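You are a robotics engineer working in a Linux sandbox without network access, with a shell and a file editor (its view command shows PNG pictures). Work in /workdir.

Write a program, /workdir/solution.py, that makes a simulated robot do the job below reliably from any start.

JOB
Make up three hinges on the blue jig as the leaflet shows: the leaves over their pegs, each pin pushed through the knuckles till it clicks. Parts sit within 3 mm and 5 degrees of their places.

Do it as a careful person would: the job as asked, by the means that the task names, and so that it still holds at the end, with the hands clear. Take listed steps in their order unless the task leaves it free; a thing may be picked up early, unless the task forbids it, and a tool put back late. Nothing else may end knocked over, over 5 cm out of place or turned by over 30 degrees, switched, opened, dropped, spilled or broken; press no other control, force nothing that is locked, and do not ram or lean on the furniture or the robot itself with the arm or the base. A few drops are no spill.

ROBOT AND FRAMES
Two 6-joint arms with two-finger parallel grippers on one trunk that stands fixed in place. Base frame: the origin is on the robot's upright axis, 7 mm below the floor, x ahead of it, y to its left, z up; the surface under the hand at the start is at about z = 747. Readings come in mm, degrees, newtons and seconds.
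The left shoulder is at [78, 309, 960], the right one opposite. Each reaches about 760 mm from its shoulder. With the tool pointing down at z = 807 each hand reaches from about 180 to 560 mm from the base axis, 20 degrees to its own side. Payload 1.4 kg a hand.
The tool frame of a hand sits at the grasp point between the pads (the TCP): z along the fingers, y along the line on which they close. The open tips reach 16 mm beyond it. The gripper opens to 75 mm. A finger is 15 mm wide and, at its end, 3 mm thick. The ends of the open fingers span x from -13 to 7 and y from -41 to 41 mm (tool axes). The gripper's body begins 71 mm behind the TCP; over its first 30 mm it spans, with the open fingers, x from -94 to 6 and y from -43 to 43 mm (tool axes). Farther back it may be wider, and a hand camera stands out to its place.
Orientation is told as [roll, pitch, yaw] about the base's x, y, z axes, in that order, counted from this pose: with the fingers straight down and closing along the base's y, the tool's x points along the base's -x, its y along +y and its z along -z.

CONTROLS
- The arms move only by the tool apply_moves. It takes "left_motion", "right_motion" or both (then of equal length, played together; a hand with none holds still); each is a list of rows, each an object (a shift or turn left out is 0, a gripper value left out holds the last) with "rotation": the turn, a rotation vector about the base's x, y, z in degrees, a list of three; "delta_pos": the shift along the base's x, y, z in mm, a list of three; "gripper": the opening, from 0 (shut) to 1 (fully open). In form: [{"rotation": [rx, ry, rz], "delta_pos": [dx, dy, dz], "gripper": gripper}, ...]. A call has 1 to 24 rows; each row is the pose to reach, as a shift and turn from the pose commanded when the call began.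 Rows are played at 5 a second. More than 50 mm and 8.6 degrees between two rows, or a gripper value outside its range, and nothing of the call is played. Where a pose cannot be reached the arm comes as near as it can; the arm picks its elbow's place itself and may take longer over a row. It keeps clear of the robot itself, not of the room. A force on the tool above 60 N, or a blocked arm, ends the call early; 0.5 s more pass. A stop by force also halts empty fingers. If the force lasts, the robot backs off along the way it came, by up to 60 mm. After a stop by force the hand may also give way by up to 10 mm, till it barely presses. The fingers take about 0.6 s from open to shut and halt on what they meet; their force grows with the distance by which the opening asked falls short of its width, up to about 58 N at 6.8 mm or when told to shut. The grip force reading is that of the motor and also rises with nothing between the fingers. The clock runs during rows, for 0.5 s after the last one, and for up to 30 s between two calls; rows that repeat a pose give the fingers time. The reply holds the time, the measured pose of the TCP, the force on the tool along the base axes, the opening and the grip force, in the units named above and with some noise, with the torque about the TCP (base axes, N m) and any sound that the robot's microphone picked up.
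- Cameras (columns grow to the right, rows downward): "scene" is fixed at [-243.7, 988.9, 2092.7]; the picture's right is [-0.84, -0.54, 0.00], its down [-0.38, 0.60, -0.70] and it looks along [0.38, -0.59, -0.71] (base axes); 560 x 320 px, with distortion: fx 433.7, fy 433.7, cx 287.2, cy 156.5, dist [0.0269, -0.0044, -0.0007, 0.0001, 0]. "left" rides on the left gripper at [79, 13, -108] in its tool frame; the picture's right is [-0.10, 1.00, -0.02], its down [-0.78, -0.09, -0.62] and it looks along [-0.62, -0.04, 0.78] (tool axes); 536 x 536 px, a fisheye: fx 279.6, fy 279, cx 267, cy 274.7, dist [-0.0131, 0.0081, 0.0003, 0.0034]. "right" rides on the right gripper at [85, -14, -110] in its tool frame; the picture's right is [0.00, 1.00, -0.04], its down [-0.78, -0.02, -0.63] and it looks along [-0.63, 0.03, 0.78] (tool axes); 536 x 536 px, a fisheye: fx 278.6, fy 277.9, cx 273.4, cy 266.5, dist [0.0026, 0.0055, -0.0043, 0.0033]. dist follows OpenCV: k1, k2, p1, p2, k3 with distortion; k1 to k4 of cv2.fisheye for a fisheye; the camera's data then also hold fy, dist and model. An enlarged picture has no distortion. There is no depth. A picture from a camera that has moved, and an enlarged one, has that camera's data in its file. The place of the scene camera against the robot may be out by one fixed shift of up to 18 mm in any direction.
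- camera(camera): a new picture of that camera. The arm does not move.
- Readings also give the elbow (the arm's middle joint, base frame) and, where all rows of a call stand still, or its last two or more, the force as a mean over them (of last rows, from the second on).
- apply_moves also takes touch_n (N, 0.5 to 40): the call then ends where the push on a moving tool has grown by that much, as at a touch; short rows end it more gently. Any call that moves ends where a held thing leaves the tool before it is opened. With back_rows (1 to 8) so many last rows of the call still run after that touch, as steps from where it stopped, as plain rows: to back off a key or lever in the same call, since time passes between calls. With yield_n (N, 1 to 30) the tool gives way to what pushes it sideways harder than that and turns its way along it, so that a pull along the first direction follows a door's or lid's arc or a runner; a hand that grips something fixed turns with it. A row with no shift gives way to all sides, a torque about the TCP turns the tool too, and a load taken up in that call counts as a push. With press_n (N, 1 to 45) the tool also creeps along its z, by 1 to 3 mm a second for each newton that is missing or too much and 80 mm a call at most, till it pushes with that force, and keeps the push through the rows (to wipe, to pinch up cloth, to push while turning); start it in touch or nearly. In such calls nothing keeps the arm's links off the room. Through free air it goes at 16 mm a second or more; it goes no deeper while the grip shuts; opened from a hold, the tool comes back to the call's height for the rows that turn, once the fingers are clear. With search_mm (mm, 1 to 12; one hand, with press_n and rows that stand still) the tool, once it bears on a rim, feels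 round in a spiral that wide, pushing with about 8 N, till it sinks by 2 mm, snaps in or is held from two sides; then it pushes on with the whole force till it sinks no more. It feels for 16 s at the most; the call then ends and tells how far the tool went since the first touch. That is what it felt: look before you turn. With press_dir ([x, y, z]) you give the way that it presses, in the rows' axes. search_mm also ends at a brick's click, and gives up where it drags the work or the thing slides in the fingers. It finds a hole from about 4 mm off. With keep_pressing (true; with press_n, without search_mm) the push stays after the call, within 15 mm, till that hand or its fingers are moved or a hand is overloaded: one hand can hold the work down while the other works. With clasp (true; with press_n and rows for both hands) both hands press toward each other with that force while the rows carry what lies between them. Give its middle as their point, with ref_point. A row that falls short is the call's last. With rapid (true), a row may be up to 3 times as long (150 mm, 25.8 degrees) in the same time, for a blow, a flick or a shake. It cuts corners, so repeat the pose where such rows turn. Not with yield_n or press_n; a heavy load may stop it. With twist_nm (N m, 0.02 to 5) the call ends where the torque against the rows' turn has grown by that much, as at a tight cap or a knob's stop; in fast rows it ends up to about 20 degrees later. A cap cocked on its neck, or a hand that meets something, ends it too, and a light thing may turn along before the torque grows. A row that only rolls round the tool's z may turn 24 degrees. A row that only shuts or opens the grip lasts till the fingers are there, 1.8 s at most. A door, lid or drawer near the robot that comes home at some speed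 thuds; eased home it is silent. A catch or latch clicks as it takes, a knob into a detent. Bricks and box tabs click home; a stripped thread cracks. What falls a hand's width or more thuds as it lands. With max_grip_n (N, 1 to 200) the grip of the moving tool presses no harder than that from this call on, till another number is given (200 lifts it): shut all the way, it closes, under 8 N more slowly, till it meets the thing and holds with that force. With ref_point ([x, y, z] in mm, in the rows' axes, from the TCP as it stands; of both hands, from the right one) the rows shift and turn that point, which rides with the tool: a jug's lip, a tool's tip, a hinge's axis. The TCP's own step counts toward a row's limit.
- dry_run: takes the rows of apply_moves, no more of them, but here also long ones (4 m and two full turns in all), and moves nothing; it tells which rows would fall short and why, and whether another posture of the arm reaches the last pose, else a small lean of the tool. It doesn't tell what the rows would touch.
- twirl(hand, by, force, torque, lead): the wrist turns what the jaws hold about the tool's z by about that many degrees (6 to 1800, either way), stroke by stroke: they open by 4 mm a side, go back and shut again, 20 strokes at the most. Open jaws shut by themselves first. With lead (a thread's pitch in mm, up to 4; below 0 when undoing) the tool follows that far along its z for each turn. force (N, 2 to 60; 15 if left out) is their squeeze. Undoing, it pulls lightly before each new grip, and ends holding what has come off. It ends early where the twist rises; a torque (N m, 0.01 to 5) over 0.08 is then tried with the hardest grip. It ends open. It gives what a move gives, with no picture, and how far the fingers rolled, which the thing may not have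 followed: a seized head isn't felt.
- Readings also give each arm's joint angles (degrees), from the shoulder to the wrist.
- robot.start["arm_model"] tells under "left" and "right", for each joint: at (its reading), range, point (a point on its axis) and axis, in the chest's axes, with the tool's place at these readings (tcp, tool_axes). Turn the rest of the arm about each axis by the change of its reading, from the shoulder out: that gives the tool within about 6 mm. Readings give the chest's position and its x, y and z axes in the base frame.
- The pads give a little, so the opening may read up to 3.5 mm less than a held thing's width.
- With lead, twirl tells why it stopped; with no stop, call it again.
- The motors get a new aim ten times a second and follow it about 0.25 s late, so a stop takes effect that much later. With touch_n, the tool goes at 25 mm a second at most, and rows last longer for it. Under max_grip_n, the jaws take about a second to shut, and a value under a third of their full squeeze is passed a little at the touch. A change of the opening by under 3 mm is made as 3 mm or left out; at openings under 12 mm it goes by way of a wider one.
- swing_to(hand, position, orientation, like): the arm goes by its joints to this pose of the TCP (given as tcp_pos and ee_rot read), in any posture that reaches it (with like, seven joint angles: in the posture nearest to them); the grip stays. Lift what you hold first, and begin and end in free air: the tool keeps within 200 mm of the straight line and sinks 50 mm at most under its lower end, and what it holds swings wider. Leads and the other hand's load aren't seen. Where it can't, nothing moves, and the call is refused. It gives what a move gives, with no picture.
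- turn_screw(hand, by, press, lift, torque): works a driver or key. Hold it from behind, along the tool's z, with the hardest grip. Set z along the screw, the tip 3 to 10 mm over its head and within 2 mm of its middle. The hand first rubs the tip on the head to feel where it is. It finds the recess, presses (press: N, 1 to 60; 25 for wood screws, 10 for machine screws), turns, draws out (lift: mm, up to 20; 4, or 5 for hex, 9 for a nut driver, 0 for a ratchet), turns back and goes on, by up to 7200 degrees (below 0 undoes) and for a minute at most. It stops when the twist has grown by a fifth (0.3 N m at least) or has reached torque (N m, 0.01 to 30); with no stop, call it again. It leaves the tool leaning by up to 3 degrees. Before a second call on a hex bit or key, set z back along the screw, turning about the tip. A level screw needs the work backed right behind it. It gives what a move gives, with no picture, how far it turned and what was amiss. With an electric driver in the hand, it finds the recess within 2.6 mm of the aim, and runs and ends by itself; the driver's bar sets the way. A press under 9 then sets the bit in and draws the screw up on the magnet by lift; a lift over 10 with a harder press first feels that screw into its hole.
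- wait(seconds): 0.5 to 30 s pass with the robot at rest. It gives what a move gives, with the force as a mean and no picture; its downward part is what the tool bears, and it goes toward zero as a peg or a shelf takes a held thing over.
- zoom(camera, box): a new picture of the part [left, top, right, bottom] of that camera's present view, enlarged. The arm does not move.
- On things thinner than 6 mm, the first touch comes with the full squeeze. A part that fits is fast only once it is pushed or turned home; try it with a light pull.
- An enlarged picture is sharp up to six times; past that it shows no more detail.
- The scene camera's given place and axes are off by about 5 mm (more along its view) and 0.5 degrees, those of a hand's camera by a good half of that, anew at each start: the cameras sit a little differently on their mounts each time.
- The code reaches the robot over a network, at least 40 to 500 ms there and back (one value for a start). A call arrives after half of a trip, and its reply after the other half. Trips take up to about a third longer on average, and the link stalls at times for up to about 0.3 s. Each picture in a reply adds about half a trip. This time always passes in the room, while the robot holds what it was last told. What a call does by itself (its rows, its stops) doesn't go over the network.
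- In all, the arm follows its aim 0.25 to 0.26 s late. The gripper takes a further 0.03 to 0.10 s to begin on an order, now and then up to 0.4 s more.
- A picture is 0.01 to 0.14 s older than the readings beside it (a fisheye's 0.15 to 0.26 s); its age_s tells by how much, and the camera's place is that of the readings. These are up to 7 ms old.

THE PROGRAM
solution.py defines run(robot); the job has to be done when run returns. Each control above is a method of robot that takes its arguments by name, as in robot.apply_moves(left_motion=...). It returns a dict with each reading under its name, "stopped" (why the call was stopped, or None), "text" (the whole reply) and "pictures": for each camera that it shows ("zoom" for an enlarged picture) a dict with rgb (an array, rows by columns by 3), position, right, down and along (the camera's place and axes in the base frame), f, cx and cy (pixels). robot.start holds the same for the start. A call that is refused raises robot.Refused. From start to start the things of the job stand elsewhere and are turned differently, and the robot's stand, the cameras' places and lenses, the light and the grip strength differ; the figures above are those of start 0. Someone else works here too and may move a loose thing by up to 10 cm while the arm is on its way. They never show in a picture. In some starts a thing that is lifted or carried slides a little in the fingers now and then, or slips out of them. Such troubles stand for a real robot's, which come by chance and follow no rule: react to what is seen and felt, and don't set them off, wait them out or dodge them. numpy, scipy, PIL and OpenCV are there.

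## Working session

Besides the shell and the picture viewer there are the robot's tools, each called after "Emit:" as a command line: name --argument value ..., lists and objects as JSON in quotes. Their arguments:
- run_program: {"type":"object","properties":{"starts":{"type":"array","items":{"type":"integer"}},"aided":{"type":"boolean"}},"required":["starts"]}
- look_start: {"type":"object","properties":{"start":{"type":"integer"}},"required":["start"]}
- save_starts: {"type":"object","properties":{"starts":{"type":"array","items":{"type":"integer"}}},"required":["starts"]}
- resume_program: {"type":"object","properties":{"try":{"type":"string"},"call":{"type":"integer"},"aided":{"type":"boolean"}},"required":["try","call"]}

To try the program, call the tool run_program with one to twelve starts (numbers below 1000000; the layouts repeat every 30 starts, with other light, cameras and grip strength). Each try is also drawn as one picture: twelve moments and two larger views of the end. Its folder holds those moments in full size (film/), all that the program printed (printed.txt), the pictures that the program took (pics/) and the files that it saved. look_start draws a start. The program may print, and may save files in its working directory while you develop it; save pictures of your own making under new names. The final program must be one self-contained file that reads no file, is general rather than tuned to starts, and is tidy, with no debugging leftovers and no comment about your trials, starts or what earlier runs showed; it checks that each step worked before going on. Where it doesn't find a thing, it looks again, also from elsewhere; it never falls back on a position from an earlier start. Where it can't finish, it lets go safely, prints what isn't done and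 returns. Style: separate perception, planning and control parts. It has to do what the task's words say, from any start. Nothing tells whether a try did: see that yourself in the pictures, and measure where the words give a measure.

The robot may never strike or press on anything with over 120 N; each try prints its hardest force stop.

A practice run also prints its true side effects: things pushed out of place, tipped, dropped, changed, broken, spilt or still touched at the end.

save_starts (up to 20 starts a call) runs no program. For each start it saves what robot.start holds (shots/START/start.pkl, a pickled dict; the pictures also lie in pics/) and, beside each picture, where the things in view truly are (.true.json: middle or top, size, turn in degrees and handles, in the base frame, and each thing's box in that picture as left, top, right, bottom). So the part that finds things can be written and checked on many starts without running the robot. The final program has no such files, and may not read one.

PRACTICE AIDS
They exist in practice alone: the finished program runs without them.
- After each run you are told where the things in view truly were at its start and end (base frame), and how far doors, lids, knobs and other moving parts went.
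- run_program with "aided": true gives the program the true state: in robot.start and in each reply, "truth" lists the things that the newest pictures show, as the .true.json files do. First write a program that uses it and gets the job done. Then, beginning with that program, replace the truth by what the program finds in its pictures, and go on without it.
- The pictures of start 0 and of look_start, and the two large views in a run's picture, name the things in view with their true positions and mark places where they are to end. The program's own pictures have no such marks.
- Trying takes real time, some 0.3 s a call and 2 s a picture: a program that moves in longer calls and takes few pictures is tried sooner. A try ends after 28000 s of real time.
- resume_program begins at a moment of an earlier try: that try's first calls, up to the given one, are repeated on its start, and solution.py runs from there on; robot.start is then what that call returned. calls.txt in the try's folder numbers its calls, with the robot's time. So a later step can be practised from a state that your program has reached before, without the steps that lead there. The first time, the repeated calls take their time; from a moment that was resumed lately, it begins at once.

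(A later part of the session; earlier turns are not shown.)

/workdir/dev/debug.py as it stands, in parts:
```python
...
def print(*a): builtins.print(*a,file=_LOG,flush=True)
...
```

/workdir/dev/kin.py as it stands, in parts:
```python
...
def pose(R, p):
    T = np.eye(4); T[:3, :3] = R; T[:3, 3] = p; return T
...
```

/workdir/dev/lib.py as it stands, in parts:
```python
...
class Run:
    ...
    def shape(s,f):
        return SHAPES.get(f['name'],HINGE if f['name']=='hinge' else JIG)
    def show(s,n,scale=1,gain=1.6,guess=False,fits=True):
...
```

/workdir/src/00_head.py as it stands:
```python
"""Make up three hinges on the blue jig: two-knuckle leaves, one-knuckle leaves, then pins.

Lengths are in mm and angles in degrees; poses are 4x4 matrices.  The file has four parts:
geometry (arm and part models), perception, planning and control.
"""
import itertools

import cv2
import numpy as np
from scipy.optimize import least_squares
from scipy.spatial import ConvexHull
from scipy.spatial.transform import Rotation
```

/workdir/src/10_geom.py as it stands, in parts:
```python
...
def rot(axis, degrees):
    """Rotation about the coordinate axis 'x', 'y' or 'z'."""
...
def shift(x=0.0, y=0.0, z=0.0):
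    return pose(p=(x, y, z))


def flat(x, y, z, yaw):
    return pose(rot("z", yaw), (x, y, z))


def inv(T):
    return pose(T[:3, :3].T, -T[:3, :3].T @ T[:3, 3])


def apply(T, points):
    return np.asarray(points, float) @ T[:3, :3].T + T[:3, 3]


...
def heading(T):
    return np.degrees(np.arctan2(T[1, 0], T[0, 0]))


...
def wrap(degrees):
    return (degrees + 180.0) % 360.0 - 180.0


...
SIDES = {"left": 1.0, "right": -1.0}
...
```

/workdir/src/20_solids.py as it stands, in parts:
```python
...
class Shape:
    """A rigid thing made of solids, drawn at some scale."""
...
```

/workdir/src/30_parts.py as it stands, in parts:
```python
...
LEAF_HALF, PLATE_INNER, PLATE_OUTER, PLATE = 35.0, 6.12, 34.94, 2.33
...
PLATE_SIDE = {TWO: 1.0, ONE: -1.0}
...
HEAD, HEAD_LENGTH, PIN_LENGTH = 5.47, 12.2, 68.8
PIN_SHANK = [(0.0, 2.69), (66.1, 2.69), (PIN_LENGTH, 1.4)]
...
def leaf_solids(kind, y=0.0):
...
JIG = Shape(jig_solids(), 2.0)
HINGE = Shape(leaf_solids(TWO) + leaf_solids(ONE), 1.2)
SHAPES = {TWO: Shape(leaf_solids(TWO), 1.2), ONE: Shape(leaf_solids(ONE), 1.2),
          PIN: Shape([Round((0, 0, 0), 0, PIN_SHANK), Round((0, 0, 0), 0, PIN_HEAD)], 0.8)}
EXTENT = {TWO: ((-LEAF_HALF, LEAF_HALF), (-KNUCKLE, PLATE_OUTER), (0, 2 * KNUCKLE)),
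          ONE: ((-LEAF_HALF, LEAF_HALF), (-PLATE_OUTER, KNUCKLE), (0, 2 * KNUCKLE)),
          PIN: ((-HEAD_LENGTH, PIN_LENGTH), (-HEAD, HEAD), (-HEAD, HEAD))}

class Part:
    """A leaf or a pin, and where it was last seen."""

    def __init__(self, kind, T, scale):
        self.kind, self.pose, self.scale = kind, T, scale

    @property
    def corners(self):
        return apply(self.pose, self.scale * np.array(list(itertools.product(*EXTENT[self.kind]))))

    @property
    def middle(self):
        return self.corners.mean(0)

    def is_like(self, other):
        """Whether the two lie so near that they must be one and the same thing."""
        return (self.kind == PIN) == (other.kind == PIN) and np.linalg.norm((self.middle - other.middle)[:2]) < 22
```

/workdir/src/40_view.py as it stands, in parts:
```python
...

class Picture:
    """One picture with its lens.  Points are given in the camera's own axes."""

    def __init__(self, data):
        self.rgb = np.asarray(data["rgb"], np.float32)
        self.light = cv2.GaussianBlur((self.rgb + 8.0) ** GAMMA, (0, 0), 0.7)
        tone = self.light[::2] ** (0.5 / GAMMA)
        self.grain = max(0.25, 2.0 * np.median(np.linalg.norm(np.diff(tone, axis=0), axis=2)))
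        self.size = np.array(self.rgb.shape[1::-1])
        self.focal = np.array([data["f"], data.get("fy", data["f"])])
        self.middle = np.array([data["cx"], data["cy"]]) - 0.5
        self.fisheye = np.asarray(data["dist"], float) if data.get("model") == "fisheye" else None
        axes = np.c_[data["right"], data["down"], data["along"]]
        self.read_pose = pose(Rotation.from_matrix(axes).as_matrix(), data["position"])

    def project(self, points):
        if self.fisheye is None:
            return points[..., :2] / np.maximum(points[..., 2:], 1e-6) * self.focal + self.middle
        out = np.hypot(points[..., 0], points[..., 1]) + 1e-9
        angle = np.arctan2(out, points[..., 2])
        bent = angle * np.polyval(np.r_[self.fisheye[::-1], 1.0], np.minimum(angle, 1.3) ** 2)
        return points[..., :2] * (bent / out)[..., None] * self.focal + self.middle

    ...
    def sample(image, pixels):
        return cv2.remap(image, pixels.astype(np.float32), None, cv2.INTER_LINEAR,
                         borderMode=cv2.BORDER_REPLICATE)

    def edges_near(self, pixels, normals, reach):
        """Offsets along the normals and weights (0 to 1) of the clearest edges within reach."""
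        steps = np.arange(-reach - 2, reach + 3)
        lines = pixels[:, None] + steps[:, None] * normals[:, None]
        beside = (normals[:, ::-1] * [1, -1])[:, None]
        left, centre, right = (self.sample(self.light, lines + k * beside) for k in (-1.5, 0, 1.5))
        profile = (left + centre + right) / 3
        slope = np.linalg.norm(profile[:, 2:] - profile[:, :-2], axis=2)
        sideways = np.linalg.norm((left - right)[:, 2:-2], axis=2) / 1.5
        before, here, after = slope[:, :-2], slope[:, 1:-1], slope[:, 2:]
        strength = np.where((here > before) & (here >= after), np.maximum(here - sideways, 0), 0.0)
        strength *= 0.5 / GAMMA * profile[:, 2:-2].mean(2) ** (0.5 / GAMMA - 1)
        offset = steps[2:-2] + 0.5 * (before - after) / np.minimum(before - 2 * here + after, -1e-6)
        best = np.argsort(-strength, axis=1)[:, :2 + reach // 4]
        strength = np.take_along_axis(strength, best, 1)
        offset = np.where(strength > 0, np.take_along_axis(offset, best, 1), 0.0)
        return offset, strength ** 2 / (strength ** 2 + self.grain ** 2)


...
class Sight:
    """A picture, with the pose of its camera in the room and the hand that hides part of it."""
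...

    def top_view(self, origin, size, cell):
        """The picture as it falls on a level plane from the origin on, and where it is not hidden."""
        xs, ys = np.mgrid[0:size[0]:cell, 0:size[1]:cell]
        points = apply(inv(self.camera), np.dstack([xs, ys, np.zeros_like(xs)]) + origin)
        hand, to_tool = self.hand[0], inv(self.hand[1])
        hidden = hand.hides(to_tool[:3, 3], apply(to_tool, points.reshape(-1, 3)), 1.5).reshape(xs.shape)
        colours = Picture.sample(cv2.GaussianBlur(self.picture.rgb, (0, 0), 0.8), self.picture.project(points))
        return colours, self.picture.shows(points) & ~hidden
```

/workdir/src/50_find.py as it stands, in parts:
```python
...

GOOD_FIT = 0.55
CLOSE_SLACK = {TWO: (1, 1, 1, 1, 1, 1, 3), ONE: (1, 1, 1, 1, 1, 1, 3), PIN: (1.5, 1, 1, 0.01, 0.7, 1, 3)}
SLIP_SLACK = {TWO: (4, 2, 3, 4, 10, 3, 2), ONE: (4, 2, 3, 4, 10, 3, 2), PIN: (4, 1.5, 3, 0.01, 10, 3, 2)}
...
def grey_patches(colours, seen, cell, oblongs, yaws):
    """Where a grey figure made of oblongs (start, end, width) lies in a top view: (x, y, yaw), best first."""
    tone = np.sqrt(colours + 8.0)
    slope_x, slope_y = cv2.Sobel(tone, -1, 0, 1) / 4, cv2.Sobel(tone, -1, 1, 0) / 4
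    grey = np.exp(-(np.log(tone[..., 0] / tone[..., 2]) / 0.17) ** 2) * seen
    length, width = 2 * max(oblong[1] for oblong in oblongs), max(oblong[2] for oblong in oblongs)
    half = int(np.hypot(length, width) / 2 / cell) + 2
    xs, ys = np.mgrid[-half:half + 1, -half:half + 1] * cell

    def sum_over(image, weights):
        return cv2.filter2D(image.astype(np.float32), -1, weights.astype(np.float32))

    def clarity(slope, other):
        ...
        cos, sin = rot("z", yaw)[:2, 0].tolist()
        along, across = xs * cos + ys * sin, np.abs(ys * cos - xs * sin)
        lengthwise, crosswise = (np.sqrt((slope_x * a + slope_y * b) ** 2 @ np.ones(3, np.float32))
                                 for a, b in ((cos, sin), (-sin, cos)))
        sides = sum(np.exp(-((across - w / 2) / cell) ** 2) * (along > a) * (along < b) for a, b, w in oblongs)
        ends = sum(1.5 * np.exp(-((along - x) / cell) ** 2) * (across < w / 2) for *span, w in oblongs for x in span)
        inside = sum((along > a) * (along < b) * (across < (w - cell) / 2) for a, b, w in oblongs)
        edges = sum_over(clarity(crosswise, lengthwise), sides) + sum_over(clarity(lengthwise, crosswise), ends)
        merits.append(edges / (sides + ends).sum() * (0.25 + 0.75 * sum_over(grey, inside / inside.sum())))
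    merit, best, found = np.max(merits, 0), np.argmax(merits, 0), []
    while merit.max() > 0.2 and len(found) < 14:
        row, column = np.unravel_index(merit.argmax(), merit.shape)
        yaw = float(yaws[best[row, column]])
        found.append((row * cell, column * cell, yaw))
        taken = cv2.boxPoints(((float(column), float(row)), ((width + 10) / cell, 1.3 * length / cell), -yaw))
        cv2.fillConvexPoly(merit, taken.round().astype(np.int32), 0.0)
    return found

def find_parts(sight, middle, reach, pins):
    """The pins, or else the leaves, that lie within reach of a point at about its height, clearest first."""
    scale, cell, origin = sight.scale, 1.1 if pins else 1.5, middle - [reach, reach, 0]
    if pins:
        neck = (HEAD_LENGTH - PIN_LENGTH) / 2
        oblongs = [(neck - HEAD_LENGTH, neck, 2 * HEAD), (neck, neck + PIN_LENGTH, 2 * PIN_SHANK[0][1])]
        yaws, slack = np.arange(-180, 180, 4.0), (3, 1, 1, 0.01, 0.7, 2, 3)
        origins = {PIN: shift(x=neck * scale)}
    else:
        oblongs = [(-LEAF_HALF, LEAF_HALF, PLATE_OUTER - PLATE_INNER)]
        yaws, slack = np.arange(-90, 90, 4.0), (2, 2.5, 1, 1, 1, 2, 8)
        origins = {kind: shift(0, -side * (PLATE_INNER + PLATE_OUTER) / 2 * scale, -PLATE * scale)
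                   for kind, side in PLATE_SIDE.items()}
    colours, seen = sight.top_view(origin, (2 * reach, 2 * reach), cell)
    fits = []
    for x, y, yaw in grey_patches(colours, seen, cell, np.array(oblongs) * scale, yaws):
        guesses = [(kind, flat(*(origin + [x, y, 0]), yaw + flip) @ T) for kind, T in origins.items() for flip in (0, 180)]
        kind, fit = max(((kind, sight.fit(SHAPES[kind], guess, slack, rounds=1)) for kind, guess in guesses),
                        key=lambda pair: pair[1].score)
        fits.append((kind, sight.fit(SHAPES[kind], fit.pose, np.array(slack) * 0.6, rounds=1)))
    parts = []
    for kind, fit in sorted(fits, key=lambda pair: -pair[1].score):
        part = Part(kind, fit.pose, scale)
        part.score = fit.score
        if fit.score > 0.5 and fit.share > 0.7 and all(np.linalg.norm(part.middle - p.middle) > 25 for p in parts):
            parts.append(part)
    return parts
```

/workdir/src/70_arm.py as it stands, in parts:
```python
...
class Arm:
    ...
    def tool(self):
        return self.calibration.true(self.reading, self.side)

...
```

```bash
cd /workdir && python - <<'EOF'
p='src/40_view.py'; s=open(p).read()
s=s.replace('''        self.size = np.array(self.rgb.shape[1::-1])
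''','''        self.size = np.array(self.rgb.shape[1::-1])
        self.heed = np.ones(self.rgb.shape[:2], np.float32)  # how much an edge counts at each pixel
''')
s=s.replace('''    def project(self, points):''','''    def round_steel(self):
        """The same picture, in which only edges beside something grey count."""
        other = copy.copy(self)
        other.heed = 0.15 + 0.85 * cv2.dilate(greyness(cv2.GaussianBlur(self.rgb, (0, 0), 0.8)), np.ones((5, 5)))
        return other

    def project(self, points):''')
s=s.replace('''        return offset, strength ** 2 / (strength ** 2 + self.grain ** 2)''','''        heed = np.take_along_axis(self.sample(self.heed, lines[:, 2:-2]), best, 1)
        return offset, heed * strength ** 2 / (strength ** 2 + self.grain ** 2)''')
s=s.replace('''class Picture:''','''def greyness(colours):
    """1 for the colour of steel, 0 for that of the table, the racks or the jig."""
    warmth = np.log((colours[..., 0] + 8) / (colours[..., 1:].min(-1) + 8))
    return np.clip(np.minimum(0.42 - warmth, warmth + 0.33) / 0.15, 0, 1)


class Picture:''')
s=s.replace('''    def top_view(self''','''    def round_steel(self):
        return Sight(self.picture.round_steel(), self.camera, self.hand, self.scale)

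    def colours_at(self, points):
        return Picture.sample(self.picture.rgb, self.picture.project(apply(inv(self.camera), points))[None])[0]

    def top_view(self''')
open(p,'w').write(s)
p='src/00_head.py'; s=open(p).read(); s=s.replace("import itertools","import copy\nimport itertools\nimport re"); open(p,'w').write(s)

p='src/30_parts.py'; s=open(p).read()
a=s.index("class Part:")
s=s[:a].rstrip('\n')+'''
FACES = {kind: [(x, side * y, PLATE) for x in range(-30, 31, 10) for y in (10, 16, 28, 32)]
         for kind, side in PLATE_SIDE.items()}
FACES[PIN] = [(x, 0, 0) for x in range(-8, 65, 3)]
CENTRES = {kind: (0, side * (PLATE_INNER + PLATE_OUTER) / 2, PLATE) for kind, side in PLATE_SIDE.items()}
CENTRES[PIN] = ((PIN_LENGTH - HEAD_LENGTH) / 2, 0, 0)


class Part:
    """A leaf or a pin at some pose."""

    def __init__(self, kind, T, scale):
        self.kind, self.pose, self.scale = kind, T, scale

    @property
    def corners(self):
        return apply(self.pose, self.scale * np.array(list(itertools.product(*EXTENT[self.kind]))))

    @property
    def centre(self):
        """The pose moved to the middle of the plate or of the pin."""
        return self.pose @ shift(*self.scale * np.array(CENTRES[self.kind]))

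    @property
    def middle(self):
        return self.centre[:3, 3]

    def is_like(self, other):
        """Whether the two lie so much alike that they must be one and the same thing."""
        return (self.kind == other.kind and np.linalg.norm((self.middle - other.middle)[:2]) < 15
                and abs(wrap(heading(self.pose) - heading(other.pose))) < 12)


'''
s=s.replace("HINGE = Shape(leaf_solids(TWO) + leaf_solids(ONE), 1.2)\n","")
open(p,'w').write(s)

p='src/50_find.py'; s=open(p).read()
s=s.replace("grey = np.exp(-(np.log(tone[..., 0] / tone[..., 2]) / 0.17) ** 2) * seen","grey = greyness(colours) * seen")
s=s.replace("(0.25 + 0.75 * sum_over(grey","(0.1 + 0.9 * sum_over(grey")
a=s.index("def find_parts")
s=s[:a]+'''def readings(centre, pins, scale, rolls=(0,)):
    """The parts that an oblong with this centre might be."""
    return [Part(kind, centre @ pose(rot("z", yaw) @ rot("x", roll)) @ shift(*-scale * np.array(CENTRES[kind])), scale)
            for kind in ((PIN,) if pins else (TWO, ONE)) for yaw in (0, 180) for roll in rolls]


def best_match(sight, guesses, slack, rounds, others=()):
    """The score and the fitted part for the guess that suits the picture best."""
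    matches = []
    for guess in guesses:
        fit = sight.fit(SHAPES[guess.kind], guess.pose, slack, others, rounds)
        grey = greyness(sight.colours_at(apply(fit.pose, sight.scale * np.array(FACES[guess.kind])))).mean()
        score = fit.score * min(1.0, 0.4 + grey) * min(1.0, 0.4 + fit.share)
        matches.append((score, Part(guess.kind, fit.pose, sight.scale)))
    return max(matches, key=lambda match: match[0])


def spot_parts(sight, middle, reach, pins):
    """What look like pins, or else leaves, within reach of a point at about its height, clearest first."""
    scale, cell, origin = sight.scale, 1.1 if pins else 1.5, middle - [reach, reach, 0]
    if pins:
        neck = -CENTRES[PIN][0]
        oblongs = [(neck - HEAD_LENGTH, neck, 2 * HEAD), (neck, neck + PIN_LENGTH, 2 * PIN_SHANK[0][1])]
        yaws, slack = np.arange(-180, 180, 4.0), np.array((3, 1, 1, 0.01, 1, 2, 3))
    else:
        oblongs = [(-LEAF_HALF, LEAF_HALF, PLATE_OUTER - PLATE_INNER)]
        yaws, slack = np.arange(-90, 90, 4.0), np.array((2, 2.5, 1, 3, 3, 2, 8))
    colours, seen = sight.top_view(origin, (2 * reach, 2 * reach), cell)
    sight, matches = sight.round_steel(), []
    for x, y, yaw in grey_patches(colours, seen, cell, np.array(oblongs) * scale, yaws):
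        part = best_match(sight, readings(flat(*(origin + [x, y, 0]), yaw), pins, scale), slack, 1)[1]
        matches.append(best_match(sight, [part], 0.6 * slack, 1))
    return [part for score, part in sorted(matches, key=lambda match: -match[0]) if score > 0.4]


def identify(sight, guess):
    """The part that an enlarged picture shows where one is guessed to be, however it lies, or None."""
    pins = guess.kind == PIN
    spin = 0.01 if pins else 1.0
    match = best_match(sight, [guess], (3, 3, 2, spin, 1, 2, 5), 3)
    if match[0] < CLEAR_FIT:
        guesses = readings(guess.centre, pins, sight.scale, (0,) if pins else (0, 180))
        rough = best_match(sight.round_steel(), guesses, (3, 3, 2, 12 * spin, 8, 3, 8), 4)[1]
        match = max(match, best_match(sight, [rough], (1, 1, 1, 4 * spin, 3, 1, 4), 3), key=lambda match: match[0])
    return match[1] if match[0] > FAIR_FIT else None


'''
s=s.replace("GOOD_FIT = 0.55\n","POOR_FIT, FAIR_FIT, CLEAR_FIT = 0.5, 0.6, 0.73\n")
open(p,'w').write(s)
EOF
cat > dev/find5.py <<'EOF'
exec(open('/workdir/dev/lib.py').read())
def truth_in_jig(r):
    th=[t for n in sorted(r.sights)[:29] for t in r.calls[n][2]['truth']]; U={(t['name'],tuple(t['centre'])):t for t in th if t['name'] in SHAPES}; th=list(U.values())
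    pins=[t for t in th if t['name']==PIN]; s=r.sights[max(r.sights)]['scale']
    J=flat(*np.mean([t['centre'] for t in pins],0),np.mean([t['yaw'] for t in pins])+90)@shift(97-28.3*s,268,6)
    return [(t['name'],apply(inv(J),t['centre']),wrap(t['yaw']+90-heading(J))) for t in th]
_b=best_match
def best_match(*a):
    m=_b(*a); m[1].score=m[0]; return m
for name in sys.argv[1:]:
    r=Run(name); TT=truth_in_jig(r); N=sorted(r.sights); first=[n for n in N if np.allclose(r.sights[n]['jig'] if r.sights[n]['jig'] is not None else 0,r.sights[N[-1]]['jig'])][:4]; jig=r.sights[N[-1]]['jig']; line=name[-2:]
    for n in first:
        v=r.sight(n); tool=v.camera@r.sights[n]['mount']; line+=f' ||'
        for pins in (0,1):
            line+=' |'*pins
            for p in spot_parts(v,np.r_[tool[:2,3],jig[2,3]-(9 if pins else 13)],170,pins):
                m=apply(inv(jig),p.middle); ok=any(k==p.kind and np.linalg.norm((m-c)[:2])<22 and abs(wrap(heading(inv(jig)@p.pose)-y))<10 for k,c,y in TT)
                line+=f" {'' if ok else 'X'}{p.score*100:.0f}"
    print(line)
EOF
sed -i "s/return SHAPES.get(f\['name'\],HINGE if f\['name'\]=='hinge' else JIG)/return SHAPES.get(f['name'],JIG)/" dev/lib.py
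time (python dev/find5.py 011_start{0,1,2,3} 012_start4 > /tmp/a.txt & python dev/find5.py 012_start{5,6,7,8} > /tmp/b.txt; wait); cat /tmp/a.txt /tmp/b.txt
```

```text
t0 || 73 68 65 | 75 53 50 X42 || 64 X41 | 55 52 51 X44 X41 || 73 71 58 X42 X42 | X63 X57 X56 X51 X42 || 66 56 | X41 X40
t1 || 72 70 70 X49 X48 | 61 X55 55 X54 X54 X54 X47 || 73 68 X41 | 57 54 49 X46 || 68 67 55 X43 | X61 || 60 59 | X81 X55 X40
t2 || 75 74 69 | 63 58 56 X46 X41 || 66 X44 | 59 59 55 X42 X41 || 59 54 53 | X51 X51 || 53 53 | X54
t3 || 68 65 60 | 72 53 || 62 59 X41 | 53 48 45 X43 || 67 67 63 X42 | X61 X57 X52 X47 X47 X40 || 60 51 | X47 X42 X40 X40
t4 || 79 78 70 X53 X44 | X68 X57 X49 X48 X47 45 44 || 73 73 X44 X42 X41 | X69 X65 53 51 48 X44 X43 X43 || 69 66 63 X47 | X53 X43 X41 X40 || 66 61 X44 | X65 X57 X45
t5 || 53 48 45 X43 | 50 48 X48 46 || 52 51 X42 X42 | X54 51 43 43 || 78 69 68 X54 X51 | X64 X57 X56 X41 || 76 61 X45 | X44
t6 || 75 72 69 X47 | 54 50 49 X42 || 73 70 | X56 50 49 48 || 82 78 70 X44 | X80 X65 X56 X41 || 77 70 |
t7 || 73 65 64 | 62 X57 56 51 || 67 65 | 58 54 X50 49 || 71 69 62 X48 X48 | X58 X55 X44 X41 || 66 60 | X44
t8 || 79 75 73 X47 | 64 61 X49 X47 || 73 X54 | 54 54 X51 46 || 76 76 71 | || 73 67 X44 | X41 X41
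real	0m46.390s
user	1m18.866s
sys	0m3.143s
```

```bash
cd /workdir && python - <<'EOF'
exec(open('/workdir/dev/lib.py').read())
W=lambda c:np.log((c[...,0]+8)/(c[...,1:].min(-1)+8))*100
for name in ['011_start0','011_start1','011_start2','012_start3','012_start4','012_start5','012_start6','012_start8']:
    r=Run(name); D={}
    for f in r.fits:
        h=r.sights[f['n']]
        if f['name'] in SHAPES and f['score']>.7:
            v=r.sight(f['n']); D.setdefault((h['side'][0],f['name']==PIN),[]).append(np.median(W(v.colours_at(apply(f['pose'],v.scale*np.array(FACES[f['name']]))))))
    line=name[-2:]+' '+' '.join(f"{k[0]}{'P' if k[1] else 'L'} {min(x):.0f}..{max(x):.0f}" for k,x in sorted(D.items()))
    N=sorted(r.sights)
    for n in (N[25],N[27]):
        v=r.sight(n); T=v.camera@r.sights[n]['mount']; J=r.sights[n]['jig']; sg=SIDES[r.sights[n]['side']]
        line+=f" | {r.sights[n]['side'][0]} hand {np.median(W(v.colours_at(apply(T,[(x,y,-62) for x in (-20,0) for y in range(-30,31,5)])))):.0f} rack {np.median(W(v.colours_at(apply(J,[(x,sg*y,-20) for x in (25,35) for y in range(200,330,3)])))):.0f} table {np.median(W(v.colours_at(apply(J,[(-10,sg*y,-24) for y in range(200,330,3)])))):.0f} jig {np.median(W(v.colours_at(apply(J,[(x,sg*140,-15) for x in range(-25,25,3)])))):.0f}"
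    print(line)
EOF
```

```text
t0 lL 4..4 rL -1..3 | r hand 15 rack 53 table 53 jig -36 | l hand 25 rack 22 table 63 jig -33
t1 lL 2..14 rL -2..10 rP 12..14 | r hand 14 rack 30 table 41 jig -30 | l hand 20 rack 7 table 51 jig -29
t2 lL 8..11 rL -2..1 rP 1..1 | r hand -1 rack 37 table 81 jig -31 | l hand 23 rack 16 table 97 jig -17
t3 lL -4..6 rL 6..15 rP 17..20 | r hand 18 rack 35 table 75 jig -32 | l hand 10 rack 2 table 57 jig -41
t4 lL -1..2 rL -5..-2 | r hand 16 rack 17 table 70 jig -24 | l hand 22 rack 21 table 81 jig -24
t5 lL 6..14 lP 17..19 rL 15..25 rP 23..24 | r hand 26 rack 21 table 90 jig -0 | l hand 22 rack 9 table 93 jig -13
t6 lL 5..7 rL 0..8 rP 9..12 | r hand 8 rack -1 table 85 jig -35 | l hand 11 rack 34 table 75 jig -40
t8 lL -5..-2 rL -3..2 rP 4..8 | r hand 13 rack 50 table 76 jig -23 | l hand 11 rack -1 table 54 jig -27
```

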